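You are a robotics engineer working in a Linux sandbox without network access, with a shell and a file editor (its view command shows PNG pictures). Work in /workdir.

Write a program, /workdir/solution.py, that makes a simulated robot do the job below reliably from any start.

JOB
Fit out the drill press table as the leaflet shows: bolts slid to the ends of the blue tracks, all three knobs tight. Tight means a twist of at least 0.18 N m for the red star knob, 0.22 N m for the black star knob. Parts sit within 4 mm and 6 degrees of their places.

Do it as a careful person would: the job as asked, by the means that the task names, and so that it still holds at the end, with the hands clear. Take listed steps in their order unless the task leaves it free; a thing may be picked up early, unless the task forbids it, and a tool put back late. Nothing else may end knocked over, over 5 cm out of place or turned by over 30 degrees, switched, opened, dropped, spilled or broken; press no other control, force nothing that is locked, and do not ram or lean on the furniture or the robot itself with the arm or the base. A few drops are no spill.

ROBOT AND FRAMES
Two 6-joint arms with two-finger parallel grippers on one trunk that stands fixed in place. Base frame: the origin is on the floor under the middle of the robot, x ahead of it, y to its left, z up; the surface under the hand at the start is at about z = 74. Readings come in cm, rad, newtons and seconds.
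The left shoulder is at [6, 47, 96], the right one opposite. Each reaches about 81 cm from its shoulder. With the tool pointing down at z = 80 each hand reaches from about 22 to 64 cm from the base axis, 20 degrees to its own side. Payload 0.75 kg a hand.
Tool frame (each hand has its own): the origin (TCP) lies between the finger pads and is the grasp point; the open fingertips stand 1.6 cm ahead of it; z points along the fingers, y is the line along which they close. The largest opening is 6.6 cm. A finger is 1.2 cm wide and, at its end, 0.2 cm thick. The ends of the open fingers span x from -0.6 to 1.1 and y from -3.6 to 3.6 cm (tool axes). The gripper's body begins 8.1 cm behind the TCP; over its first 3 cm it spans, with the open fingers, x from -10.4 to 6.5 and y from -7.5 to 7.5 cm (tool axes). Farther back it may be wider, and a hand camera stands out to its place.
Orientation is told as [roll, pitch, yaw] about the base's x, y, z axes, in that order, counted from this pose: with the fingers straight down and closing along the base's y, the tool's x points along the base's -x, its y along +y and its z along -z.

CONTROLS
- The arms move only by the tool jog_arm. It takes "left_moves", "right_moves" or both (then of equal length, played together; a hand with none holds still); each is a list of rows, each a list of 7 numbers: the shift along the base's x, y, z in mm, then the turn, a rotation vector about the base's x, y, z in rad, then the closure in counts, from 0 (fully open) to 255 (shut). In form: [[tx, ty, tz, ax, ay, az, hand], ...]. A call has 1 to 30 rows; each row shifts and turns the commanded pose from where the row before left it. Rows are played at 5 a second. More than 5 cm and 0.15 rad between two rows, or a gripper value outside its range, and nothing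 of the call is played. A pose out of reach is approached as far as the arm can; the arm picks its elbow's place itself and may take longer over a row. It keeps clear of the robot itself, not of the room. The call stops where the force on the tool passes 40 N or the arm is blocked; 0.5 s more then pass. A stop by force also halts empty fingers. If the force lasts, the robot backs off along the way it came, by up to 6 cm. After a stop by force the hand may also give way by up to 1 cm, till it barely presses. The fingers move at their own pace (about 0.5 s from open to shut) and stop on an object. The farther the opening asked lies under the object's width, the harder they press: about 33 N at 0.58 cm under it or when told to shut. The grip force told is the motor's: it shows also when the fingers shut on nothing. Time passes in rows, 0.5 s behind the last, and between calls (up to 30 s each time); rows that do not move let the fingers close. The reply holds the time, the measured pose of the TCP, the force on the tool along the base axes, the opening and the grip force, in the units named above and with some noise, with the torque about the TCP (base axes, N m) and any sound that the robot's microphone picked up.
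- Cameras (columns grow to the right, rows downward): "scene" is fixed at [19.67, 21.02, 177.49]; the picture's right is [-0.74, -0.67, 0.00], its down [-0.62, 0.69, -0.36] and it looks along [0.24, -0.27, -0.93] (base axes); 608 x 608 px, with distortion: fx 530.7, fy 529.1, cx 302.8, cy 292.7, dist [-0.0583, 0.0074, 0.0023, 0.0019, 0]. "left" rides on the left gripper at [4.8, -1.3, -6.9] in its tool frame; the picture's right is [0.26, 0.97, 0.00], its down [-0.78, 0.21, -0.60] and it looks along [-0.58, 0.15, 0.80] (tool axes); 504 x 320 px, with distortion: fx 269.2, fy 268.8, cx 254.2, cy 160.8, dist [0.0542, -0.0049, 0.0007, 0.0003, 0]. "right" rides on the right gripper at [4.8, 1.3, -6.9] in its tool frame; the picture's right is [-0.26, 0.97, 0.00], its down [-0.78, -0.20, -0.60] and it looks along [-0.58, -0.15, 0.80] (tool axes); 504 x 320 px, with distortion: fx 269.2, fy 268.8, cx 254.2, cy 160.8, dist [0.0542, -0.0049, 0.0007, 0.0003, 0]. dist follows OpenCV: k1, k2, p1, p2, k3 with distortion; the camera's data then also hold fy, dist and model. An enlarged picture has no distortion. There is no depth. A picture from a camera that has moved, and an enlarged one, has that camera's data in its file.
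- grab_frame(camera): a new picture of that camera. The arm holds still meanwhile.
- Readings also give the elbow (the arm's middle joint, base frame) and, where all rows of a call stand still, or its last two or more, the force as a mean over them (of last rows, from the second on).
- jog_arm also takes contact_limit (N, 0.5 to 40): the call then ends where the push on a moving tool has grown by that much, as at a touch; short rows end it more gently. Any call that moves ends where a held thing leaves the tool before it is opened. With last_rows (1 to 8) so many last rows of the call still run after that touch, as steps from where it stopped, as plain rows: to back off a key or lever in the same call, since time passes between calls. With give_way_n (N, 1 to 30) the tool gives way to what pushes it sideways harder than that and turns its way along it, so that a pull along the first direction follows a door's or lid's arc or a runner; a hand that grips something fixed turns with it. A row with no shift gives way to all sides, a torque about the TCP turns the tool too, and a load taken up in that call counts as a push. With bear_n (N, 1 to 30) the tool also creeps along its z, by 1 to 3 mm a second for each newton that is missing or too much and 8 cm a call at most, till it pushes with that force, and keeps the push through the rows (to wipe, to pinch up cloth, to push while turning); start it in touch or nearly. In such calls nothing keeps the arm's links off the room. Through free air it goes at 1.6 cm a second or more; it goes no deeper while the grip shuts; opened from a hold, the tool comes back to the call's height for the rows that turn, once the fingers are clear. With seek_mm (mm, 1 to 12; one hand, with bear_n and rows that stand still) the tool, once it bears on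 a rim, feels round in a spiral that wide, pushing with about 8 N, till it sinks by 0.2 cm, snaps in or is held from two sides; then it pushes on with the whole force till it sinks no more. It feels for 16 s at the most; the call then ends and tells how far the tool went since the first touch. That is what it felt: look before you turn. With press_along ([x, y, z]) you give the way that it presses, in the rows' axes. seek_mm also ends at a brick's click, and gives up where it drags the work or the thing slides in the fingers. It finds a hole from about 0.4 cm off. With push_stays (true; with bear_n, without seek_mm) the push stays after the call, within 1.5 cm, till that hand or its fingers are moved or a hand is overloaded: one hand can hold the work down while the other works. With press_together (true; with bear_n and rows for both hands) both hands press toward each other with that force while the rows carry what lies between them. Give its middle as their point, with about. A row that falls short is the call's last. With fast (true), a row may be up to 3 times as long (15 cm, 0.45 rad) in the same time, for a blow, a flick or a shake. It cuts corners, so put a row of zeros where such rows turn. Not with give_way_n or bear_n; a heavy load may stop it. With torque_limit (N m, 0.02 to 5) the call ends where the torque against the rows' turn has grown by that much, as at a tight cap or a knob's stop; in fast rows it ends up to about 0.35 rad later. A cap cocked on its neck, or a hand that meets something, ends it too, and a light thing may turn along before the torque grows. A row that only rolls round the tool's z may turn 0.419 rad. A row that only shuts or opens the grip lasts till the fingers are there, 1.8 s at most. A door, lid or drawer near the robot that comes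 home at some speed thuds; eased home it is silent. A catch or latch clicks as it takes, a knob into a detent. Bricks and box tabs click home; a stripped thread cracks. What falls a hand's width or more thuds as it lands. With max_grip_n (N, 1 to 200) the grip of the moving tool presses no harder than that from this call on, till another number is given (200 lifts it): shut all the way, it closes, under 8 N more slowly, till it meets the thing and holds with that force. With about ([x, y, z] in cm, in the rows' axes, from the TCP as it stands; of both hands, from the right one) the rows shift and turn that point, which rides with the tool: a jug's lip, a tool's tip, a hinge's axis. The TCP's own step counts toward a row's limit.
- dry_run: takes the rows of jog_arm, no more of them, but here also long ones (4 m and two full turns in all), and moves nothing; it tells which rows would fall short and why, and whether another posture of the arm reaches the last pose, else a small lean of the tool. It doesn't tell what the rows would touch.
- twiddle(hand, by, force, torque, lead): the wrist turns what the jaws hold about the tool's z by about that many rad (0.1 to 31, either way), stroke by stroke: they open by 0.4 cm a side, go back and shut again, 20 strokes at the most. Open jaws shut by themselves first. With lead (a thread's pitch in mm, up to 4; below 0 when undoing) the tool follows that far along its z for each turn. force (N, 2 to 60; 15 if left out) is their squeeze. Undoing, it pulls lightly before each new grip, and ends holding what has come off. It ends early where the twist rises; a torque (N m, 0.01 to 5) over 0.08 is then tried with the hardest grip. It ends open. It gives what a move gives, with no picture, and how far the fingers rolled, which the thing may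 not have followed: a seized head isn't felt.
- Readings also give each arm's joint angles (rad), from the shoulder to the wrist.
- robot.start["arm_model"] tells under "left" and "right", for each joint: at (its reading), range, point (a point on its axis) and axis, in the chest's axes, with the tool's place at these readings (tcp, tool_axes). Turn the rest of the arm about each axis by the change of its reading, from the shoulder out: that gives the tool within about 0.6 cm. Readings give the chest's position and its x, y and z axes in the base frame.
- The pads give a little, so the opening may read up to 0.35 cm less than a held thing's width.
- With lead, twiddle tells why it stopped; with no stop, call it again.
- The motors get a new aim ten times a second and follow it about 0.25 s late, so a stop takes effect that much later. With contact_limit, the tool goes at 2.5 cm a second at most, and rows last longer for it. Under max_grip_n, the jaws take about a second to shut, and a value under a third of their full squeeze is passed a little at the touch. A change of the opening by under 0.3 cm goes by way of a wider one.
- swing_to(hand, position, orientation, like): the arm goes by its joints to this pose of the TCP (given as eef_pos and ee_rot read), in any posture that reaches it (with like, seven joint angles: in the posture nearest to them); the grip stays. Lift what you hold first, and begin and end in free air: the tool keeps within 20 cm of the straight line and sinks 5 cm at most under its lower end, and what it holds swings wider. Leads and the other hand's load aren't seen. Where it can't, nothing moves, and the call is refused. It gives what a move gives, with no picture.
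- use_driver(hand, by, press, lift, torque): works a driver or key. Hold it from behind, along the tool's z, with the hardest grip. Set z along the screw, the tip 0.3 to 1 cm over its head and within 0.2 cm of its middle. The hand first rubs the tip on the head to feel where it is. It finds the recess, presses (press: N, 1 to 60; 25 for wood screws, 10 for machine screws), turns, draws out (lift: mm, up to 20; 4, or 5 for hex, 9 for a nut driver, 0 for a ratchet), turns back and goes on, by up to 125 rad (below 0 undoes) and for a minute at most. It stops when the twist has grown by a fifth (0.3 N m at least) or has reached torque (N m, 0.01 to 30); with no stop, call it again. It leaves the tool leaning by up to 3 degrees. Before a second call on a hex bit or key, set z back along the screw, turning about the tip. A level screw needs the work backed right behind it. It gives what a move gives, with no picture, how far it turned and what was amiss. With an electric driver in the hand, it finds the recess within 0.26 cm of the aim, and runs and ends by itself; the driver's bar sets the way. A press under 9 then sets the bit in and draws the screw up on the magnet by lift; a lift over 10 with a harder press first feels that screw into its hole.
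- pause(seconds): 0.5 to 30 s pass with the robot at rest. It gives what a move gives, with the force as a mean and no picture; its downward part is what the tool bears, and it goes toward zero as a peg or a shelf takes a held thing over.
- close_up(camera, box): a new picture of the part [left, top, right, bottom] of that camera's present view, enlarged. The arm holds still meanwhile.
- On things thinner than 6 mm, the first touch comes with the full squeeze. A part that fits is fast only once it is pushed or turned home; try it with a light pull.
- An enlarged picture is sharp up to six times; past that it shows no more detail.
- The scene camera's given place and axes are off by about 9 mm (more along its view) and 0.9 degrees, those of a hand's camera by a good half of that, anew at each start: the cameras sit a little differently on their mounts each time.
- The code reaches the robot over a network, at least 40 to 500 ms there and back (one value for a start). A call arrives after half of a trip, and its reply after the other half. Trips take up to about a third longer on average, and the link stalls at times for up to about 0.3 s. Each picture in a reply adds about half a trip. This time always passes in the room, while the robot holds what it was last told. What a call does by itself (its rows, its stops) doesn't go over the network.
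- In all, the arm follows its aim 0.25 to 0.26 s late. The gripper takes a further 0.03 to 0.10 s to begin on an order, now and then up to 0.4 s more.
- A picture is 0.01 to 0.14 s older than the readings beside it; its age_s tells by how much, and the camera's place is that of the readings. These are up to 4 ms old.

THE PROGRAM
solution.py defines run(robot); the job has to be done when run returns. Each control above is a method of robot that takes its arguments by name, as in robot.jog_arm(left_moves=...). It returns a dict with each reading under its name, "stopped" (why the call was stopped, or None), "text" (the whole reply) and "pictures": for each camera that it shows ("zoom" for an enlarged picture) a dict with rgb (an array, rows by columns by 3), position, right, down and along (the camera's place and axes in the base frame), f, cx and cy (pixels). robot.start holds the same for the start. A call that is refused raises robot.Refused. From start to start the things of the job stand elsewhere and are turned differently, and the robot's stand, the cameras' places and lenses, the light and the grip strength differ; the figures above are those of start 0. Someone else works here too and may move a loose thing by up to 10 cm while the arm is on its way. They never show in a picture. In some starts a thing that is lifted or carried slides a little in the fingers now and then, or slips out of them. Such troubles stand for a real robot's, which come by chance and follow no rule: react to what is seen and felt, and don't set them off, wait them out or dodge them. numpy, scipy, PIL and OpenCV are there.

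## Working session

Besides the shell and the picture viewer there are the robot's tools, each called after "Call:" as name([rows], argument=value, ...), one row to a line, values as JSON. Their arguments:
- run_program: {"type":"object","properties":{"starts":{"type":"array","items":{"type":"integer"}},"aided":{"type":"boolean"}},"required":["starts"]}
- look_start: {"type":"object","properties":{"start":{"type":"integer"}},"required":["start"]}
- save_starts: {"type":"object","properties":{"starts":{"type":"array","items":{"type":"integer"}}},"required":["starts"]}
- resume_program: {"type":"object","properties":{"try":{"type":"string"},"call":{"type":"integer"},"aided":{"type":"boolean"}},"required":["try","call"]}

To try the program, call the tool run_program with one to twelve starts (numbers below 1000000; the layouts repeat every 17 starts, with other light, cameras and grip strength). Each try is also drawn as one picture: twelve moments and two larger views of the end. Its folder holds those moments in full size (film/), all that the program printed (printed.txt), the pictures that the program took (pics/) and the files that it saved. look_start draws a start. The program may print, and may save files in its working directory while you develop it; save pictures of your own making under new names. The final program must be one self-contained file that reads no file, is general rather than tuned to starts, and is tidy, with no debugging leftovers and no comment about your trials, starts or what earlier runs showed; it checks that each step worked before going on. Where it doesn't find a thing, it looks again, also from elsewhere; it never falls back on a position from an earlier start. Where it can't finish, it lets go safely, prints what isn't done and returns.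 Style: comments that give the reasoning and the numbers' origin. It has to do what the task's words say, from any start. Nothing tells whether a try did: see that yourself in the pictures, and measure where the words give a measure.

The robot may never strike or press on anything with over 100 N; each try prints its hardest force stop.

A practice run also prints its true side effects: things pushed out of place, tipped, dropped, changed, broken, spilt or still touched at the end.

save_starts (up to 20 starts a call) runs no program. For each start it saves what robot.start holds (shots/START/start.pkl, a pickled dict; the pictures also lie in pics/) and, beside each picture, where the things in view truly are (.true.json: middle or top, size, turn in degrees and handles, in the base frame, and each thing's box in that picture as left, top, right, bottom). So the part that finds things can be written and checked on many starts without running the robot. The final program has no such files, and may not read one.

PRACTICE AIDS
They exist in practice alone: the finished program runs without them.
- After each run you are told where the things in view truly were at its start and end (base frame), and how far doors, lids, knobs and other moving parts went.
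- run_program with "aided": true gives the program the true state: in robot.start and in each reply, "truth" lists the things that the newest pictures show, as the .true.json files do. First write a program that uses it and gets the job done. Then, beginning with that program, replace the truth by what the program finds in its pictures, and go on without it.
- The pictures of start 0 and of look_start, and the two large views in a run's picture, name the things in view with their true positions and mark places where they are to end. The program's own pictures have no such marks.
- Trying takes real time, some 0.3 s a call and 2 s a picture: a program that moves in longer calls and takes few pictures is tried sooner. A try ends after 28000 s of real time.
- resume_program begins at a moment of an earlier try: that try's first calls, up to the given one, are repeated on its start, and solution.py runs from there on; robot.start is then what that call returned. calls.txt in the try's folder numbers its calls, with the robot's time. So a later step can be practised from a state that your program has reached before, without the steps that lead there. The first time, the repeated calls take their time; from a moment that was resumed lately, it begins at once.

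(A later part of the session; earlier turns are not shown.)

View /workdir/runs/025_start523/film.png

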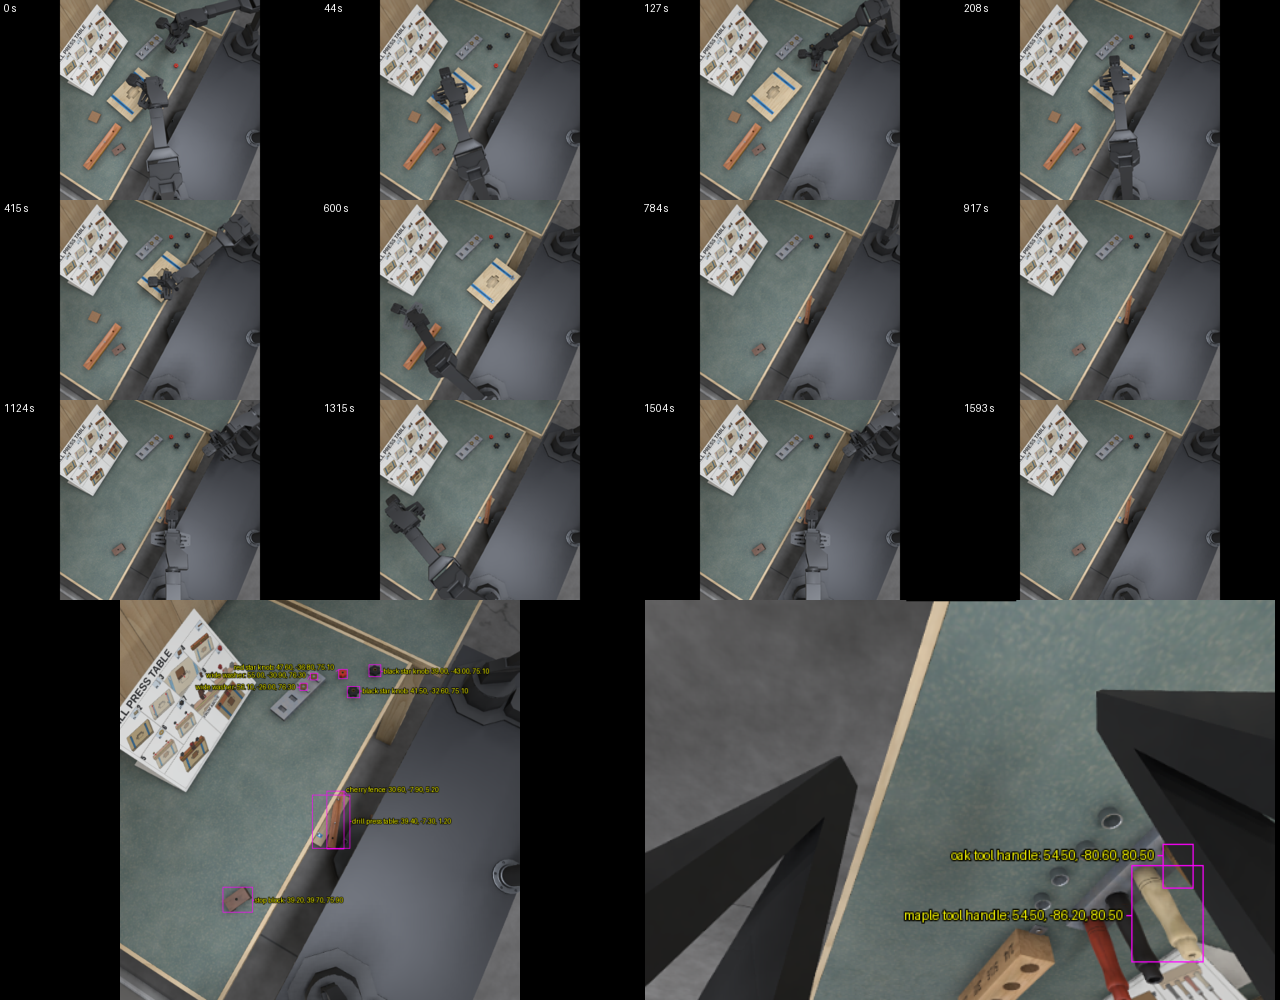

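```bash
cd /workdir; ls runs | tail -14; cat src/i_handle.py
```

```text
024_start421
024_start424
025_start512
025_start513
025_start515
025_start517
025_start518
025_start519
025_start521
025_start522
025_start523
025_start524
025_start525
025_start526
# ---------------------------------------------------------------- picking and placing

LEANS = np.radians([0, 10, 18, 25, 31, 36])  # a leaning tool reaches up to 12 cm farther
# A part with only one pair of faces to grip may lie where leaning gains nothing. Canted
# across those faces, the tool reaches 4 cm farther; that is good enough to fetch it closer.
CANTS = (0, 0.2, -0.2)
SEATED = np.array([0.1, 0.1, 0.03, 0.005, 0.005, 0.02])  # the play of a part in its seat
# What a held part may have done between the pads, along and about level axes with y
# through the pads: nothing, slid straight down, shifted a little, swung, and all that by far.
SLIPS = np.array([[0.012, 0.001, 0.012, 0.0003, 0.003, 0.0003],
                  [0.02, 0.01, 0.45, 0.004, 0.01, 0.004],
                  [0.3, 0.02, 0.3, 0.008, 0.08, 0.008],
                  [0.05, 0.01, 0.05, 0.004, 0.25, 0.004],
                  [0.9, 0.06, 0.9, 0.024, 0.24, 0.024]])
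# Where to aim in turn, in cm, when a part does not go in: within the fits' chamfers.
FEELERS = 0.12 * np.array([(0, 0), (0, 0), (1, 0), (-1, 0), (0, 1), (0, -1)])


class Part(Thing):
    """A thing that is handled, and the ways in which the fingers may hold it.

    The pads close over width, on the point middle, side cm to the camera's side
    of the TCP. The fingertips then reach down to the height toe. Setting the
    part down on its way counts as much as detour in strain.
    """

    def __init__(self, belief, name, shape, width, middle, toe, headings, side=0.3,
                 opening=OPENING, detour=1.0, cants=(0,), leans=LEANS):
        self.width, self.opening, self.detour = width, opening, detour
        cant, heading, lean = np.array(list(itertools.product(cants, headings, leans))).T
        bite = (middle[2] - toe - ((TIP_ENDS[:, :1] - side) * np.sin(lean)).max(0)) / np.cos(lean)
        self.usual = np.array(middle), toe, np.array(
            [pointing(middle, h, a) @ pose(turn([c, 0, 0])) @ shift(-side, 0, b - TIP)
             for h, a, c, b in zip(np.radians(heading), lean, cant, bite)])
        self.leaning, self.canted = lean > 0, cant != 0
        self.turns = np.array([level(0, 0, 0, a) for a in np.arange(0, 6.2, shape.period)])
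        self.seat = self.entrance = None  # where it belongs, and where it is put in
        self.grip = self.origin = None  # the number of the last grip, and where that took it from
        super().__init__(belief, name, shape)

    def put(self, base, spread, parent=None):
        super().put(base, spread, parent)
        if not isinstance(parent, Arm):
            (middle, toe, grips), up = self.usual, self.higher()
            self.middle, self.toe, self.grips = middle + up * UP, toe + up, shift(z=up) @ grips

    def on_board(self):
        """Whether it is in a pocket of the board or on one of its ribs."""
        return (isinstance(self.parent, Thing) and self.parent.shape is BOARD
                and abs(self.base[2, 3] - BOARD_TOP) > 0.4)

    def higher(self):
        """How much higher than usual it is gripped here. Only the board leaves room below."""
        return 0 if self.on_board() else max(0, -self.usual[1] - 0.03)

    def drop(self):
        """It has left the fingers. Unless something has guided it, it may be anywhere below."""
        T, origin = self.pose(), self.origin
        if self.engaged():
            self.put(inv(self.seat.host.pose()) @ T, self.resting(0.3), self.seat.host)
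        elif origin.host and origin.host.shape is BOARD and norm(origin.miss(self)[:2]) < 2:
            self.put(origin.local, self.resting(0.2), origin.host)
        else:
            self.put(level(*T[:2, 3], BENCH, yaw_of(T)), self.resting(1))
            self.known = False

    def depth(self):
        """The height above its foot to which the fingertips that hold it now reach down."""
        return apply(inv(self.local()), TIP_ENDS)[:, 2].min()

    def pad(self):
        """The point of the tool that grips it."""
        return apply(inv(self.grips[self.grip]), self.middle)

    def askew(self, yaw):
        """How much of a turn counts. A star or a ring may be turned anyhow."""
        return wrap(yaw, self.shape.period) * (self.shape.period > 1.1)

    def mishap(self):
        """The spread of its pose if it has shifted or tipped as it was let go of."""
        return np.array([0.05, 0.05, 0.4, 0.1, 0.1, 0.05]) if self.seated() else self.moves()[1]

    def engaged(self):
        """Whether it is caught in its seat, and so cannot be lifted."""
        return False

    def seated(self):
        """Whether it is in its seat, with room to spare on the task's 4 mm and 6 degrees."""
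        miss = self.seat.miss(self)  # its tilt shows poorly, but a tilted part would stand proud
        return norm(miss[:3]) < 0.3 and abs(miss[5]) < 0.08


class Washer(Part):
    def engaged(self):
        x, y, z = self.seat.miss(self)[:3]
        return np.hypot(x, y) < 0.4 and -0.5 < z < self.seat.entry - WASHER_TOP

    def seated(self):
        """Once it is round its bolt, its own weight or the knob takes it down."""
        return self.engaged()


class Knob(Part):
    def engaged(self):
        x, y, z = self.seat.miss(self)[:3]
        return np.hypot(x, y) < 0.4 and -0.5 < z < self.seat.entry


class Bolt(Part):
    def engaged(self):
        if not self.seat:
            return False
        x, y, z = self.seat.miss(self)[:3]
        return np.hypot(x, z) < 0.5 and 0.5 > y > TRACK_MOUTH - FENCE_Y - 0.5

    def short(self):
        return -self.seat.miss(self)[1]

    def seated(self):
        """The track sets its turn, and the fence will stand it upright."""
        return norm(self.seat.miss(self)[:3]) < 0.3 and self.short() < 0.17

    def higher(self):
        """Pushed along the track by its top, it would tip and jam."""
        return -1.8 * self.engaged()

    def moves(self):
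        """Its pocket holds it, and so does the fence. In the track it can only slide."""
        still, nudged = super().moves()
        if isinstance(self.parent, Fence):
            return still / 4, still
        return still, (self.resting(0.15) if self.on_board() else
                       self.resting(0.05) + (0, 3, 0, 0, 0, 0) if self.engaged() else nudged)

    def mishap(self):
        return self.moves()[1]


class Fence(Part):
    def engaged(self):
        """So near to its place, it can only be down with the bolts in its holes."""
        if not self.seat:
            return False
        x, y, z = self.seat.miss(self)[:3]
        return np.hypot(x, z) < 0.8 and -3 < y < 0.8

    def short(self, tracks=(-TRACK_X, TRACK_X)):
        """How far the worst of its bolts in these tracks is from the track's end."""
        miss = self.seat.miss(self)
        return -min(miss[1] + x * miss[5] for x in tracks)

    def seated(self):
        return self.engaged() and self.short() < 0.29

    def moves(self):
        still, nudged = super().moves()
        return (still * (0.3, 1, 1, 1, 1, 1), nudged * (0.03, 0.6, 1, 1, 1, 0.6)
                ) if self.engaged() else (still, nudged)

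    def mishap(self):
        return self.moves()[1]


# How parts may lie after a fall: spun about their own z, then tilted about the level y. Then
# how far the hand turns them back, all in degrees, and the point and width that it grips.
TUMBLES = {
    FENCE: [(spin, 90, 65, (STUD_X, 0, 4.85), 0.58) for spin in (90, -90)],
    BOLT: [(0, 93, 86, (0, 0, 4.4), 0.79)],
    STOP_BLOCK: [(0, 90, 70, (-1.3, 2.65, 0.8), 1.1), (90, 90, 65, (0, 2.6, 2.5), 3.6),
                 (0, 180, 70, (0, 2.65, 0.5), 1.1)],
    BLACK_KNOB: [(90, tilt, min(tilt - 12, 90), (0, 0, 1.5), 4.0) for tilt in (52, 90, 180)],
    RED_KNOB: [(90, tilt, min(tilt - 12, 88), (0, 0, 1.5), 3.0) for tilt in (64, 90, 180)],
}


class Toppled(Part):
    """Stands in for a part while that lies tipped over."""

    def __init__(self, belief, part, spin, tilt, back, hold, width):
        def lying(angle):
            T = pose(turn([0, np.radians(angle), 0])) @ spun
            points = np.concatenate([Tipped(s, T).corners for s in part.shape.solids if not s.cut])
            low, high = points.min(0), points.max(0)
            return shift(*-(low + high)[:2] / 2, -low[2]) @ T

        spun = level(0, 0, 0, np.radians(spin))
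        shape = Shape([Tipped(solid, lying(tilt)) for solid in part.shape.solids],
                      part.shape.period if tilt == 180 else 2 * np.pi)
        middle = apply(lying(tilt), hold)
        # At a lean of over 40 degrees, the hand would be on the bench before its fingertips.
        super().__init__(belief, "fallen " + part.name, shape, width, middle,
                         max(0, middle[2] - 0.8), (0, 180), side=0.45,
                         opening=min(width + 2, OPENING), leans=np.radians(range(-39, 40, 6)))
        self.part, self.seat = part, part.seat
        self.convincing = 1.42  # higher, as one of its many ways to lie may fit by chance
        # Its poses on a spot that is meant for the part: as it lies, and turned back.
        self.flat, self.raised = inv(spun), inv(spun) @ lying(tilt - back) @ inv(lying(tilt))


class Seat:
    """A place on a host, or on the bench.

    A part meets it entry cm above the place, and is clearly in trial cm further
    down. Beside the place, the host rises ground cm above the part's foot.
    """

    def __init__(self, host, local, entry=0.0, ground=0.0, trial=0.5, upright=False):
        self.host, self.local, self.upright = host, local, upright
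        self.entry, self.ground, self.trial = entry, ground, trial

    def pose(self, x=0.0, y=0.0, z=0.0):
        return (self.host.pose() if self.host else np.eye(4)) @ self.local @ shift(x, y, z)

    def on_table(self):
        """Its pose in the table's axes, once its host is in place."""
        return self.host.seat.on_table() @ self.local if self.host.seat else self.local

    def miss(self, part):
        """How far a part is shifted and turned from here."""
        T = inv(self.pose()) @ part.pose()
        return step_of(T @ level(0, 0, 0, part.askew(yaw_of(T)) - yaw_of(T)))


class Handler(Cell):
    """Picks parts up and sets them down, guided by the hand's camera."""

    unreached = ()  # tool poses that the robot has refused, to keep clear of itself

    def holding(self, part, places, upright=False, margin=0.7):
        """The strain of holding a part at these places: by arm, place and grip."""
        poses = places[..., None, :, :] @ part.grips
        cost = np.array([arm.chain.strain(poses, margin) for arm in self.arms])
        for T in self.unreached:
            cost += 5 * (norm(poses[..., :3, 3] - T[:3, 3]) < 6) * (poses[..., 2] @ T[:, 2] > 0.95)
        return np.where(part.leaning & upright, np.inf, cost + 2 * part.canted)

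    def has_room(self, part, T, points):
        return self.clearance(T, part.opening, points) > 0.75

    def picking(self, part):
        """The strain of taking hold of a part, by arm and grip; endless where there is no room."""
        here, points = part.pose(), self.obstacles()
        cost = self.holding(part, here, margin=0 if part.engaged() else 0.7)
        if part.parent in self.arms:
            cost[:] = np.inf
            cost[self.arms.index(part.parent), part.grip] = 0
        else:
            cost[:, [not self.has_room(part, here @ grip, points) for grip in part.grips]] = np.inf
        return cost

    def choose(self, part, targets, costs):
        """The best arm, target and grip for which there is room, and their cost.

        The costs are those of holding the part at the targets: by arm, target and grip.
        """
        total, points = costs + self.picking(part)[:, None], self.obstacles(part)
        for index in np.argsort(total, None)[:min(600, np.isfinite(total).sum())]:
            a, target, g = np.unravel_index(index, total.shape)
            T = shift(z=max(0, -part.toe)) @ targets[target] @ part.grips[g]
            if self.has_room(part, T, points):
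                return self.arms[a], target, g, total.flat[index]
        return None, None, None, np.inf

    def fetch(self, part, targets, costs):
        """Pick a part up for the best of the targets. Returns the arm and the target's number."""
        for _ in range(4):
            arm, target, grip = self.choose(part, targets, costs)[:3]
            if not arm:
                raise Failed(f"no hand can take the {part.name} where it has to go")
            part.grip = grip
            if arm.held or self.grasp(arm, part):
                return arm, target
        raise Failed(f"the {part.name} could not be gripped")

    def grasp(self, arm, part):
        """Shut the fingers on a part. False if it was elsewhere, or they missed it."""
        planned, grip, pad = part.pose(), part.grips[part.grip], part.pad()

        def stayed():
            moved = step_of(inv(planned) @ part.pose())
            return norm(moved[:3]) < 1.2 and abs(moved[5]) < 0.25

        def close_up():
            return arm.picture(apply(part.pose(), part.middle), 2 * part.shape.radius + 4)

        self.travel(arm, arm.drawn_in(planned @ grip @ shift(1.5, 0, -7)))
        arm.grip(part.opening)
        self.spot(arm.picture(), part)
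        if not stayed():
            return False
        # Look again with the fingertips just above it, where little is left to go wrong.
        arm.settle(shift(z=part.shape.high[2] - part.toe + 0.9) @ part.pose() @ grip, pad, 0.15)
        self.spot(close_up(), part, close=True)
        if not stayed():
            return False
        arm.settle(part.pose() @ grip, pad, (0.14, 0.14, 0.1), 3)
        miss = norm(arm.miss(part.pose() @ grip, pad)[:3])
        if miss > 2:
            self.unreached += (part.pose() @ grip,)
        if miss > 0.3 or not self.shut(arm, part):
            return False
        # How it sits in the fingers is measured before the lift, so that a slip will show.
        self.fit(close_up(), part, 0.55)
        return True

    @staticmethod
    def shut(arm, part):
        """If the fingers meet the part, it now rides in the hand, squared up by the pads."""
        arm.grip(0)
        if not -0.5 < arm.gap - part.width < 0.5:
            arm.grip(part.opening)
            return False
        seen, grip = inv(arm.pose()) @ part.pose(), part.grips[part.grip]
        held = pose(turn([0, turn_of((seen @ grip)[:3, :3])[1], 0]) @ grip[:3, :3].T)
        held[:3, 3] = apply(seen, part.middle) * (1, 0, 1) - held[:3, :3] @ part.middle
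        arm.held, part.origin = part, Seat(part.parent, part.local())
        part.put(held, np.zeros(6), arm)
        part.loosen([0.1, 0.04, 0.05, 0.015 + 0.1 * part.canted[part.grip], 0.02, 0.03],
                    arm.pose() @ shift(*part.pad()))
        return True

    def watch(self, arm, seat, size=None):
        """Look at the held part and at its seat, since either may have moved."""
        part = arm.held
        middle = apply(part.pose(), part.shape.high[2] / 3 * UP)
        picture = arm.picture(middle, size) if size else arm.picture()
        pads = level(*apply(arm.pose(), part.pad()), np.arctan2(*arm.pose()[:2, 1] * (-1, 1)))
        slips, swing = SLIPS.copy(), 0
        # A bolt also rolls between the pads. If its head snags and swings out,
        # the gleams on its rod pass for the head in a fit that starts upright.
        if part.shape is BOLT:
            slips[1:, 5], swing = 0.2, 0.3
        if (not self.fit(picture, part, part.least, slips, pads, 0.55, swing)
                and seat in (part.seat, part.entrance)):  # it can be set aside without that
            raise Failed(f"the {part.name} is not to be made out in the hand")
        if seat.host:
            self.spot(picture, seat.host, close=bool(size), needed=False)

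    def aim(self, arm, seat, lift):
        """Of the part's turns that look alike, the one that is held best above its seat."""
        poses = seat.pose(z=lift) @ arm.held.turns @ inv(arm.held.local())
        costs = arm.chain.strain(poses)
        if np.isinf(costs.min()):
            raise Failed(f"the hand does not reach the {arm.held.name}'s place")
        return arm.held.turns[costs.argmin()]

    def lower(self, arm, seat):
        """Guide the held part into its seat, down to where it is to be let go."""
        part, size = arm.held, 2 * arm.held.shape.radius + 4
        facing = self.aim(arm, seat, seat.entry)

        def goal(height, aside=(0, 0)):
            return seat.pose(*aside, height) @ facing @ inv(part.local())

        def below(height):
            self.watch(arm, seat, size)
            miss = seat.miss(part)
            within = 0.2 if seat.upright else 0.45  # 2 mm off, a knob skates on its thread's end
            return miss[2] < height and (norm(miss[:2]) < within or not seat.entry)

        self.travel(arm, arm.drawn_in(goal(seat.entry + 4)))
        self.watch(arm, seat)
        for aside in FEELERS:
            arm.settle(goal(seat.entry + 0.7, aside), part.local()[:3, 3])
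            self.watch(arm, seat, size)
            # A knob stops on its thread, all else before the fingertips touch down.
            end = seat.entry - 0.1 if seat.upright else max(0, seat.ground + 0.07 - part.depth())
            depth = min(seat.entry - end + 0.1, seat.trial)
            arm.glide(goal(seat.entry, aside), part.local()[:3, 3], depth)
            if not seat.entry or seat.upright:
                if below(end + 0.35):
                    return
            elif below(seat.entry - max(depth - 0.3, 0.17)):
                if depth < seat.trial:
                    return
                arm.proceed(goal(end - 0.1, aside))
                if below(end + 0.4):
                    return
        raise Failed(f"the {part.name} does not go into its place")

    @staticmethod
    def release(arm, seat, spread, gap):
        """Open the fingers; the part should now lie in this seat."""
        part = arm.held
        arm.held, part.doubted = None, True
        yaw = yaw_of(inv(seat.pose()) @ part.pose())
        part.put(seat.local @ level(0, 0, 0, yaw - part.askew(yaw)), spread, seat.host)
        arm.grip(gap)

    def let_go(self, arm, seat, spread=SEATED):
        # Fingertips that reach below a part may touch its seat, and would drag that along.
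        below = arm.held.toe < 0
        if not below:
            arm.relax()
        self.release(arm, seat, spread, arm.held.width + (0.7 if below else 1.6))
        arm.follow(arm.line(shift(z=4) @ arm.pose()), 1.5)
        arm.grip(OPENING)

    def inspect(self, arm, part):
        """Measure where a part has come to lie, in a close-up with it just above the fingertips."""
        middle = apply(part.pose(), part.shape.high[2] / 2 * UP)
        x, _, z = apply(inv(arm.pose()), middle)
        far = max(z + 1.5, part.shape.radius + 4)
        arm.follow(arm.line(arm.drawn_in(arm.pose() @ shift(x + 0.36 * far - 2.3, 0, z - far))))
        if part.parent:  # only a wide picture tells whether the table has been pushed along
            self.table.loosen(self.table.resting(0.3))
            self.spot(arm.picture(), part.parent, needed=False)
        picture = arm.picture(middle, 2 * part.shape.radius + 6)
        for support in part.supports()[::-1] or [self.table]:
            self.fit(picture, support, 0.55)
        if not self.fit(picture, part, 0.5, (np.zeros(6), part.mishap()), moved=0.6):
            raise Lost(part)
```

```bash
cd /workdir; cat src/k_job.py
```

```text
# ---------------------------------------------------------------- the job

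WRIST = 2.62  # strokes of five sixths of a turn, within the last joint's range of 3.05
TIGHT = 0.4  # N m as read: the task's 0.22, the wrist's friction of up to 0.1, and some to spare


class Job(Planner):
    """The leaflet's steps."""

    def __init__(self, robot):
        super().__init__(robot)
        add, around = self.add, range(0, 360, 15)
        # The table is gripped by the strip between its pocket and its front edge.
        strip = POCKET_Y - POCKET_WIDTH / 2 - TRACK_MOUTH
        self.table = add(Part, "table", TABLE, strip, (0, TRACK_MOUTH + strip / 2, 2.0), 1.55,
                         (0, 180))
        self.board = add(Thing, "hardware board", BOARD)
        self.fence = add(Fence, "fence", FENCE, 4.0, (0, 0, 2.6), 1.6, (0, 180), detour=2.0,
                         cants=CANTS)
        self.insert = add(Part, "insert", INSERT, 5.6, (0, 0, 1.1), 0.55, (0, 90, 180, 270))
        self.block = add(Part, "stop block", STOP_BLOCK, 3.6, (0, 0, 3.35), 2.5, (90, 270),
                         cants=CANTS)
        # A knob is held in two opposite hollows, on the axis that the wrist turns about.
        self.knobs = [add(Knob, name, shape, width, (0, 0, 1.55), 0.75, range(0, 360, 60), side=0)
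                      for name, shape, width in [("black knob", BLACK_KNOB, 3.55)] * 2
                      + [("red knob", RED_KNOB, 2.65)]]
        self.bolts = [add(Bolt, "bolt", BOLT, 0.79, (0, 0, 4.6), 3.6, around, opening=2.8,
                          detour=3.0) for _ in range(2)]
        # A washer overhangs its rib on two sides; there the fingers get past it.
        self.washers = [add(Washer, "washer", WASHER, 2.4, (0, 0, WASHER_TOP / 2), -0.42,
                            (60, 90, 120, 240, 270, 300), side=0.5, opening=3.8, detour=3.0)
                        for _ in range(2)]
        self.leaflet = add(Leaflet, "leaflet", LEAFLET)
        self.leaflet.convincing = 0.9  # its print is not modelled
        self.parts = [*self.bolts, self.insert, self.fence, *self.washers, *self.knobs[:2],
                      self.block, self.knobs[2]]
        self.undone = list(self.parts)
        for parts, places, z in ((self.bolts, BOLT_PLACES, BOLT_SEAT),
                                 (self.washers, WASHER_PLACES, RIB_TOP)):
            for part, x in zip(parts, places):
                part.put(shift(x, 0, z), part.resting(0.1) * (1, 1, 1, 1, 1, 0.5), self.board)
        self.prior = self.belief.P.copy()

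    def assign_seats(self):
        """Of two like parts, the one that lies farther left goes to the track farther left."""
        def leftward(parts):
            return sorted(parts, key=lambda part: part.pose()[1, 3])

        table, fence = self.table, self.fence
        tracks = np.array([-TRACK_X, TRACK_X]) * (1 if table.pose()[1, 0] > 0 else -1)
        fence_top = TABLE_TOP + FENCE_TOP - CHANNEL_FLOOR  # above a bolt's foot
        free = BOLT_LENGTH - fence_top  # of a bolt, above the fence
        for x, bolt, washer, knob in zip(tracks, leftward(self.bolts), leftward(self.washers),
                                         leftward(self.knobs[:2])):
            bolt.seat = Seat(table, shift(x, FENCE_Y, CHANNEL_FLOOR))
            bolt.entrance = Seat(table, shift(x, TRACK_MOUTH - HEAD_LENGTH / 2 - 0.3,
                                              (CHANNEL_FLOOR + CHANNEL_ROOF - HEAD_HEIGHT) / 2))
            washer.seat = Seat(bolt, shift(z=fence_top), free)
            knob.seat = Seat(bolt, shift(z=fence_top + WASHER_TOP), free - WASHER_TOP, upright=True)
        depth = TABLE_TOP - POCKET_FLOOR
        self.insert.seat = Seat(table, shift(0, POCKET_Y, POCKET_FLOOR), depth, depth)
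        fence.seat = Seat(table, shift(0, FENCE_Y, TABLE_TOP), FENCE_TOP + free)
        # The block's legs meet the fence first, and its bore the stud 0.6 cm later.
        self.block.seat = Seat(fence, shift(STUD_X, 0, FENCE_TOP - BLOCK_ROOF), BLOCK_ROOF,
                               BLOCK_ROOF, trial=1.15)
        block_top = FENCE_TOP + BLOCK_TOP - BLOCK_ROOF
        self.knobs[2].seat = Seat(fence, shift(STUD_X, 0, block_top), STUD_TOP - block_top,
                                  upright=True)

    # ---- getting ready

    def survey(self):
        """Find everything. Seeing the same things from the hands calibrates the arms."""
        # One thing mistaken bends all calibrations, so each try starts from nothing.
        self.belief.x, self.belief.P = np.zeros(len(self.prior)), self.prior.copy()
        loose = [thing for thing in self.things if not thing.parent and thing is not self.leaflet]
        for thing in loose:
            thing.known = False
        for arm in self.arms:
            self.park(arm)
        for arm in self.arms:
            if not any(self.calibrate(arm) for _ in range(3)):
                raise Failed(f"the {arm.side} camera does not show its fingers")
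        self.find([self.leaflet], needed=False)
        self.find(loose)
        for arm in self.arms:
            own = min((self.fence, self.board),
                      key=lambda thing: norm(thing.pose()[:3, 3] - arm.chain.shoulder))
            for thing in (self.table, own):
                self.hover(arm, thing)
                picture = arm.picture()
                slips = *thing.moves(), thing.resting(2)
                if self.fit(picture, thing, 0.5, slips, moved=0.55) is False:
                    raise Lost(thing)
                self.gauge(picture)
        self.assign_seats()

    def place_table(self):
        """Slide the table to where the hands reach its seats, after clearing the way."""
        for _ in range(8):
            way, blocking = self.route()
            if not blocking and not way.any():
                return
            for part in blocking:
                self.set_aside(part, *self.detours(part, way))
            if not blocking:
                self.pull(way)
        raise Failed("the table does not get to its place")

    def pull(self, way):
        """Slide the table along its way, as far as one hand reaches."""
        table = self.table
        places = spread_over(table.pose(), way)
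        worst = np.maximum.accumulate(self.holding(table, places), 1)
        if self.insert not in self.undone or np.isinf(worst[:, :3].min((0, 2))).any():
            return self.hook(way[:7][-1])
        arm, last = self.fetch(table, places, worst - 0.3 * np.arange(len(way))[:, None])
        if norm(step_of(inv(places[0]) @ table.pose())[:3]) < 1.5:
            poses = spread_over(arm.pose(), way[:last + 1])
            if arm.follow([arm.joints_for(T) for T in poses], 1.5):
                lag = (poses[-1] - arm.pose())[:3, 3]  # the table's drag holds the hand back
                arm.proceed(shift(*lag[:2]) @ poses[-1], 1.5)
        T = table.pose()
        self.let_go(arm, Seat(None, level(*T[:2, 3], BENCH, yaw_of(T))), table.resting(0.7))
        self.hover(arm, table)
        self.spot(arm.picture(), table)

    def hook(self, by):
        """Drag the table with shut fingers in its pocket, when its strip cannot be gripped."""
        table = self.table
        arm = self.nearest(table)
        self.hover(arm, table)
        self.spot(arm.picture(), table)
        # The insert leaves only the notches beside it. The slack is the fingers' way to the wall.
        aside, slack = (0, 2.3) if self.insert in self.undone else (3.78, 0.6)
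        aside *= np.sign(apply(inv(table.pose()), arm.chain.shoulder)[0])
        place = apply(table.pose(), (aside, POCKET_Y, POCKET_FLOOR + 0.3))
        poses = np.array([pointing(place, arm.bearing(place), lean) @ shift(*-TIP_ENDS.mean(0))
                          for lean in LEANS])
        strain = arm.chain.strain(poses)
        if np.isinf(strain.min()):
            raise Failed("the table is out of reach")
        T = poses[strain.argmin()]
        arm.grip(0)
        self.travel(arm, shift(z=3) @ T)
        arm.settle(T, TIP * UP, 0.2)
        table.put(shift(*by) @ table.pose(), table.resting(1.5))
        arm.proceed(shift(*by + slack * unit(by)) @ T, 1.5)
        arm.relax()
        arm.follow(arm.line(shift(z=4) @ arm.pose()), 1.5)
        arm.grip(OPENING)
        self.relocate(table)

    def set_aside(self, part, spots, costs):
        """Set a part down on the best of these spots."""
        table = self.table.pose()
        arm, k = self.fetch(part, shift(z=0.6) @ spots, costs)
        seat = (Seat(self.table, inv(table) @ spots[k]) if spots[k, 2, 3] > BENCH + 1
                else Seat(None, spots[k]))
        self.lower(arm, seat)
        self.let_go(arm, seat, part.resting(0.25))
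        self.inspect(arm, part)

    def bring(self, part):
        """Get a part into a hand that can take it to its seat, if need be by a detour."""
        seat = part.entrance or part.seat
        if np.isinf(self.seating(part, self.table.pose()[None])).all():  # the table has moved
            self.set_all_aside()
            self.place_table()
        for detours_made in range(3):
            targets = seat.pose(z=seat.entry + 0.5) @ part.turns
            seating = self.seating(part, self.table.pose()[None])[:, 0]
            direct = self.choose(part, targets, seating)[3] - part.detour - 2 * detours_made
            if direct < 0:
                break
            spots, costs = self.detours(part, np.zeros((1, 3)))
            if direct <= self.choose(part, shift(z=0.6) @ spots, costs)[3]:
                break
            self.set_aside(part, spots, costs)
        return self.fetch(part, targets, seating)[0]

    # ---- the steps

    def feed(self, bolt):
        """Bring a bolt's head into the mouth of its track, and slide it on.

        The head has only 1 mm of play up and down. But its nose fits 3.5 mm deep
        between the lips. So it comes down through them at a slant, which leaves
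        3 mm of play, lands on the channel's floor, and goes on from that height.
        """
        arm, seat = self.bring(bolt), bolt.entrance
        facing = self.aim(arm, seat, 0)

        def goal(forward, up):
            return seat.pose(0, forward, up) @ facing @ inv(bolt.local())

        def enters(T, least, tilt):
            """Go on to T. Whether the head has then come so far in, upright and under the lips."""
            arm.proceed(T, 0.5)
            with contextlib.suppress(Failed):
                self.watch(arm, seat, 8)
                miss = seat.miss(bolt)
                return miss[1] > least and abs(miss[2]) < 0.35 and norm(miss[3:5]) < tilt

        mouth = seat.pose(y=HEAD_LENGTH / 2 + 1.5)[:3, 3]
        self.travel(arm, arm.drawn_in(goal(next(
            (y for y in (-0.7, 2, 4, 6) if arm.sees(goal(y, 4), mouth)), 9), 4)))
        self.watch(arm, seat)
        slant, foot = 0.6, bolt.local()[:3, 3]
        back = UP - slant * self.table.pose()[:3, 1]
        # The nose is at the mouth at 0.3 forward, and the floor at -0.1 up.
        for landing, press in ((0.68, 0.1), (0.68, 0), (0.55, 0.2), (0.85, -0.1), (0.68, 0.1)):
            arm.settle(goal(landing - 1.3 * slant, 1.2), foot, 0.1, back=back)
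            self.watch(arm, seat, 8)
            depth = -0.4  # this presses on the floor with 2 N
            arm.glide(goal(landing, -0.1), foot, -0.1 - depth, back)
            if seat.miss(bolt)[2] > 0.08:  # the arm lags, or the head lies on the lips
                depth -= min(seat.miss(bolt)[2] + 0.1, 0.4)
                arm.proceed(goal(landing + 0.2, depth), 0.3)
            landed = seat.miss(bolt)[2]
            if abs(landed + 0.1) < 0.25:
                # A shoulder that turns back takes the push off by its friction. One that
                # goes on sinking does not, and the nose would stick and swing the bolt round.
                if arm.joints_for(goal(1.9, landed))[1] > arm.q[1]:
                    arm.relax()
                    depth = landed - press
                deep = goal(3.5, depth)
                if enters(goal(1.9, depth), 1.1, 0.1) and enters(deep, 2.4, 0.17):
                    return self.slide(arm, deep)
            arm.follow(arm.line(arm.drawn_in(goal(-0.5, max(0, seat.miss(bolt)[2])))), 1.0)
        raise Failed("the bolt does not go into its track")

    def slide(self, arm, T):
        """Slide the held part along the tracks till the hand is at T, and let it stand there."""
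        part = arm.held
        arm.proceed(T)
        short = min(part.seat.miss(part)[1], 0)
        play = (0.5, 3, 1, 3, 3, 3) if part.entrance else (0.5, 1, 1, 0.2, 0.2, 0.5)
        self.let_go(arm, Seat(self.table, part.seat.local @ shift(y=short)), SEATED * play)
        self.inspect(arm, part)

    def push_home(self, part):
        """Slide a bolt, or the fence with both bolts, to the end of the tracks."""
        for pushes in range(4):
            if not part.engaged() or part.seated() and (pushes or part.short() < 0.2):
                return
            along = self.table.pose()[:3, 1]
            places = spread_over(part.pose(), np.outer(
                np.linspace(0, -part.seat.miss(part)[1], 8), along))
            worst = np.maximum.accumulate(self.holding(part, places), 1)
            arm, last = self.fetch(part, places, worst - 0.5 * np.arange(8)[:, None])
            # Aiming 0.6 cm too far presses it home with 3 N, less than slides the table.
            left = (0.6 - part.seat.miss(part)[1]) * last / 7
            self.slide(arm, shift(*left * along) @ arm.pose())

    def fit_bolt(self, bolt):
        if not bolt.engaged():
            self.feed(bolt)
        self.push_home(bolt)
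        if bolt.short() < -0.5:  # past the track's end, so its head is on top of the lips
            bolt.put(bolt.seat.local @ shift(0, 0.6, TABLE_TOP - CHANNEL_FLOOR),
                     bolt.resting(0.5), self.table)

    def fit_plain(self, part):
        if part.parent in self.arms or not (part.seated() or part.engaged()):
            arm = self.bring(part)
            self.lower(arm, part.seat)
            self.let_go(arm, part.seat)
            self.inspect(arm, part)

    def fit_fence(self, fence):
        self.fit_plain(fence)
        if fence.engaged():
            for bolt in self.bolts:  # from now on they go where the fence goes
                bolt.put(inv(fence.seat.local) @ bolt.seat.local, SEATED * (0.5, 0.5, 1, 1, 1, 1),
                         fence)
            self.push_home(fence)

    @staticmethod
    def stroke(arm, push):
        """Turn the held knob on, to the wrist's end or till it resists. True once it is tight."""
        goal = arm.joints_for(shift(*push - 0.1 * UP) @ arm.pose())  # it sinks by the pitch
        goal[5] = WRIST
        for _ in range(4):
            if arm.q[5] > WRIST or arm.follow([goal], torque_limit=0.12) and arm.twist() < 0.15:
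                break
            # The twist then grows by 1 N m to the radian, and reads up to 0.05 N m off.
            twists = [0.0, 0.0]
            while (arm.q[5] < WRIST + 0.3 and len(twists) < 40
                   and (len(twists) < 7 or max(twists[-2:]) > 0.12)):
                arm.roll(0.04 if twists[-1] < 0.28 else 0.02)
                twists.append(arm.twist())
                # A twist that levels off just short of it means a weak grip slipping round.
                if np.mean(twists[-3:]) > TIGHT or sum(twists[-12:]) / 12 > 0.8 * TIGHT:
                    return True
        return False

    def regrip(self, arm):
        """Let the knob stand on its thread, turn the wrist back above it, and take it again."""
        knob, seat = arm.held, arm.held.seat
        height = np.clip(seat.miss(knob)[2], 0, seat.entry)
        arm.relax()
        self.release(arm, Seat(seat.host, seat.local @ shift(z=height)),
                     SEATED * (1, 1, 5, 2, 2, 3), OPENING)
        arm.follow(arm.line(shift(z=1.6) @ arm.pose()), 1.5)
        arm.roll(-np.round((arm.q[5] + WRIST) / knob.shape.period) * knob.shape.period)
        arm.anchor(arm.q)
        picture = arm.picture()
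        self.table.loosen(self.table.resting(0.3))
        self.spot(picture, seat.host, needed=False)
        if not self.fit(picture, knob, 0.3, np.outer((0, 1), [0.3, 0.3, 0.3, 0.05, 0.05, 0.2]),
                        moved=0.55):
            raise Lost(knob)
        knob.grip = min(np.flatnonzero(~knob.leaning), key=lambda grip: norm(
            arm.miss(knob.pose() @ knob.grips[grip], knob.pad())[3:]))
        arm.settle(knob.pose() @ knob.grips[knob.grip], knob.pad(), (0.1, 0.1, 0.2), 3)
        if not self.shut(arm, knob):
            raise Lost(knob)

    @staticmethod
    def caught(arm):
        """Whether the held knob stays down on its thread under a light pull, or a firmer one.

        A free hand rises to within 0.35 cm of its aim, and its friction reads as 6 to 10 N.
        """
        down = arm.pose()
        for lift, rise, pull in ((0.8, 0.3, 12), (1.8, 1.1, 13.5)):
            arm.follow(arm.line(shift(z=lift) @ down), 0.5)
            if (arm.pose() - down)[2, 3] < rise or -arm.reply[arm.side + "_force"][2] > pull:
                arm.follow(arm.line(down), 0.5)
                return True
        return False

    def start_thread(self, knob):
        arm = self.bring(knob)
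        for _ in range(4):
            self.lower(arm, knob.seat)
            if knob.depth() > 1.5:  # the fingertips are above the lobes' widest part
                self.set_all_aside()
                raise Failed(f"the {knob.name} has slid too far down in the fingers")
            self.stroke(arm, -0.2 * UP)
            if self.caught(arm):
                return arm
        raise Failed(f"the {knob.name} does not catch its thread")

    def take_hold(self, knob):
        """Grip a knob that is on its thread."""
        here = knob.pose()[None]
        return self.fetch(knob, here, self.holding(knob, here, upright=True, margin=0))[0]

    def tighten(self, knob, push=lambda: 0.0):
        """Screw a knob down, leaning on it towards the tracks' ends by push() cm, or 5 N a cm."""
        arm = self.take_hold(knob) if knob.engaged() else self.start_thread(knob)
        for _ in range(20):  # twice as many strokes as the thread is long
            if arm.q[5] > WRIST - 0.5:
                self.regrip(arm)
            if self.stroke(arm, push() * self.table.pose()[:3, 1]):
                self.let_go(arm, knob.seat, SEATED * (1, 1, 1, 1, 1, 20))
                return self.inspect(arm, knob)
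        raise Failed(f"the {knob.name} does not get tight")

    def fit_knob(self, knob):
        """Till a black knob is tight, any stroke may slide its end of the fence back."""
        def push():
            if first and not fence.seated():
                raise Failed("the fence has slid back")
            return 0.3 + 1.5 * np.clip(fence.short(track), 0, 0.4)

        if knob.shape is RED_KNOB:
            return self.tighten(knob)
        fence, first, track = self.fence, knob is self.knobs[0], [knob.seat.on_table()[0, 3]]
        for tries in range(3):
            if tries:  # it has clamped the fence out of place
                self.take_hold(knob).roll(-2.0)
                self.free_hands()
            if (first or tries) and knob.parent not in self.arms:
                self.push_home(fence)
            self.tighten(knob, push)
            if (fence.short() if first else fence.short(track)) < 0.31:
                return

    def fit_part(self, part):
        steps = {Bolt: self.fit_bolt, Fence: self.fit_fence, Knob: self.fit_knob}
        steps.get(type(part), self.fit_plain)(part)
        if not part.seated():
            raise Failed(f"the {part.name} does not sit in its place")
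        self.undone.remove(part)

    # ---- when a step fails

    def righting(self, fallen):
        """Poses in which to let a fallen part go, and the strain of holding it there.

        It is turned back over a free spot, so far that it comes down on its foot. Where
        the hand cannot lean enough for that, it is first carried elsewhere as it lies.
        """
        spots, costs = self.detours(fallen.part, np.zeros((1, 3)), fallen)
        onward = costs.min((0, 2))
        some = np.random.default_rng(0).permutation(np.flatnonzero(np.isfinite(onward)))[:400]
        raised, flat = spots[some] @ fallen.raised, spots[some] @ fallen.flat
        turning, carrying = (self.holding(fallen, poses, margin=1.4) for poses in (raised, flat))
        turning += onward[some, None]
        anywhere = level(50, 0, BENCH, 0) @ fallen.raised @ fallen.grips
        turning[..., [not self.has_room(fallen, T, np.zeros((0, 3))) for T in anywhere]] = np.inf
        later = (carrying + turning.min(1, keepdims=True, initial=np.inf)).min((0, 2))
        return np.r_[raised, flat], np.concatenate([turning, carrying + later[:, None] + 3], 1)

    def stand_up(self, fallen):
        """Take a fallen part one step towards standing. It then has to be found again."""
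        def face(T):
            fallen.put(T, fallen.resting(0.15), fallen.parent)
            return self.choose(fallen, targets, costs)[3]

        targets, costs = self.righting(fallen)
        if fallen.parent not in self.arms:
            face(min(fallen.local() @ fallen.turns, key=face))
        arm, k = self.fetch(fallen, targets, costs)
        T = targets[k] @ inv(fallen.local())
        self.travel(arm, arm.drawn_in(shift(z=4) @ T))
        arm.settle(shift(z=0.7) @ T, fallen.pad())
        arm.glide(T, fallen.pad(), 0.1)
        arm.relax()
        for guise in (fallen, fallen.part):
            guise.put(level(*targets[k, :2, 3], BENCH, 0), guise.resting(1))
            arm.held, guise.known = None, False
        arm.grip(fallen.opening)
        arm.follow(arm.line(arm.drawn_in(arm.pose() @ shift(z=-4))), 1.5)
        arm.grip(OPENING)

    def retrieve(self, part):
        """Search for a part that may have fallen, and get it back on its foot."""
        if len(part.guises) == 1:
            part.guises += [self.add(Toppled, part, *way) for way in TUMBLES.get(part.shape, ())]
        if part is self.fence:  # it may rest on something, or one of its ends
            part.slant = np.array([0, 0, 1.5, 0.02, 0.08, 0])
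        for _ in range(6):
            self.find([part], again=True)
            if part.known:
                return
            self.stand_up(next(guise for guise in part.guises if guise.known))
        raise Failed(f"the {part.name} does not stay upright")

    def relocate(self, thing):
        """Find a thing again: where it was thought to be, in its seat, or anywhere."""
        def put_in(place):
            thing.put(place.local, thing.resting(0.15), place.host)
            return thing

        before, here = thing.pose(), Seat(thing.parent, thing.local())
        handled = thing in self.parts and thing.origin
        if not (thing.known and self.recognise(thing)):
            places = []
            if thing.parent:  # what it lies on may have been taken for being where it is not
                self.find(thing.supports()[-1:], again=True, needed=False)
                places.append(here)
            if handled and norm(thing.seat.miss(thing)[:2]) < 3:
                places.append(thing.seat)
            if not any(self.recognise(put_in(place)) for place in places):
                if handled:
                    self.retrieve(put_in(here))
                else:
                    self.find([put_in(here)], again=True)
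        if norm((thing.pose() - before)[:3, 3]) < 0.7:
            thing.least -= 0.08  # it was there all along, and may merely show badly

    def recover(self):
        """Let go of what cannot be lifted, and find again whatever is in doubt."""
        self.free_hands()
        for thing in (self.table, self.board, *self.parts):
            if thing.doubted and thing.parent not in self.arms:
                self.relocate(thing)

    def free_hands(self):
        for arm in self.arms:
            part = arm.held
            if not part:
                arm.grip(OPENING)
            elif isinstance(part, Toppled):
                self.stand_up(part)
            elif part is self.table or part.engaged():
                host = part.seat and part.seat.host
                self.let_go(arm, Seat(host, inv(host.pose()) @ part.pose() if host
                                      else part.pose()), part.resting(0.3))

    def set_all_aside(self):
        for arm in self.arms:
            if arm.held:
                self.set_aside(arm.held, *self.detours(arm.held, np.zeros((1, 3))))

    def attempt(self, step, *details):
        """Do a step, with up to seven more tries. Every third one begins with a new grip."""
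        for failures in range(8):
            try:
                if failures:
                    self.recover()
                if failures in (3, 6):
                    self.set_all_aside()
                return step(*details)
            except (Failed, self.robot.Refused) as trouble:
                if failures == 7:
                    raise
                print(f"Trying again: {trouble}.")

    def do(self):
        self.attempt(self.survey)
        self.attempt(self.place_table)
        for part in self.parts:
            self.attempt(self.fit_part, part)
        if self.fence.short() > 0.4:
            self.undone.append(self.fence)

    def withdraw(self):
        """Set down whatever a hand still holds, and fold both arms."""
        with contextlib.suppress(Failed, self.robot.Refused):
            self.free_hands()
            self.set_all_aside()
        for arm in self.arms:
            with contextlib.suppress(Failed, self.robot.Refused):
                self.park(arm)


def run(robot):
    job = Job(robot)
    try:
        job.do()
    except (Failed, robot.Refused) as trouble:
        print(f"Giving up: {trouble}.")
    job.withdraw()
    print("Not done: " + ", ".join(part.name for part in job.undone) if job.undone
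          else "All parts are in place and the knobs are tight.")
```

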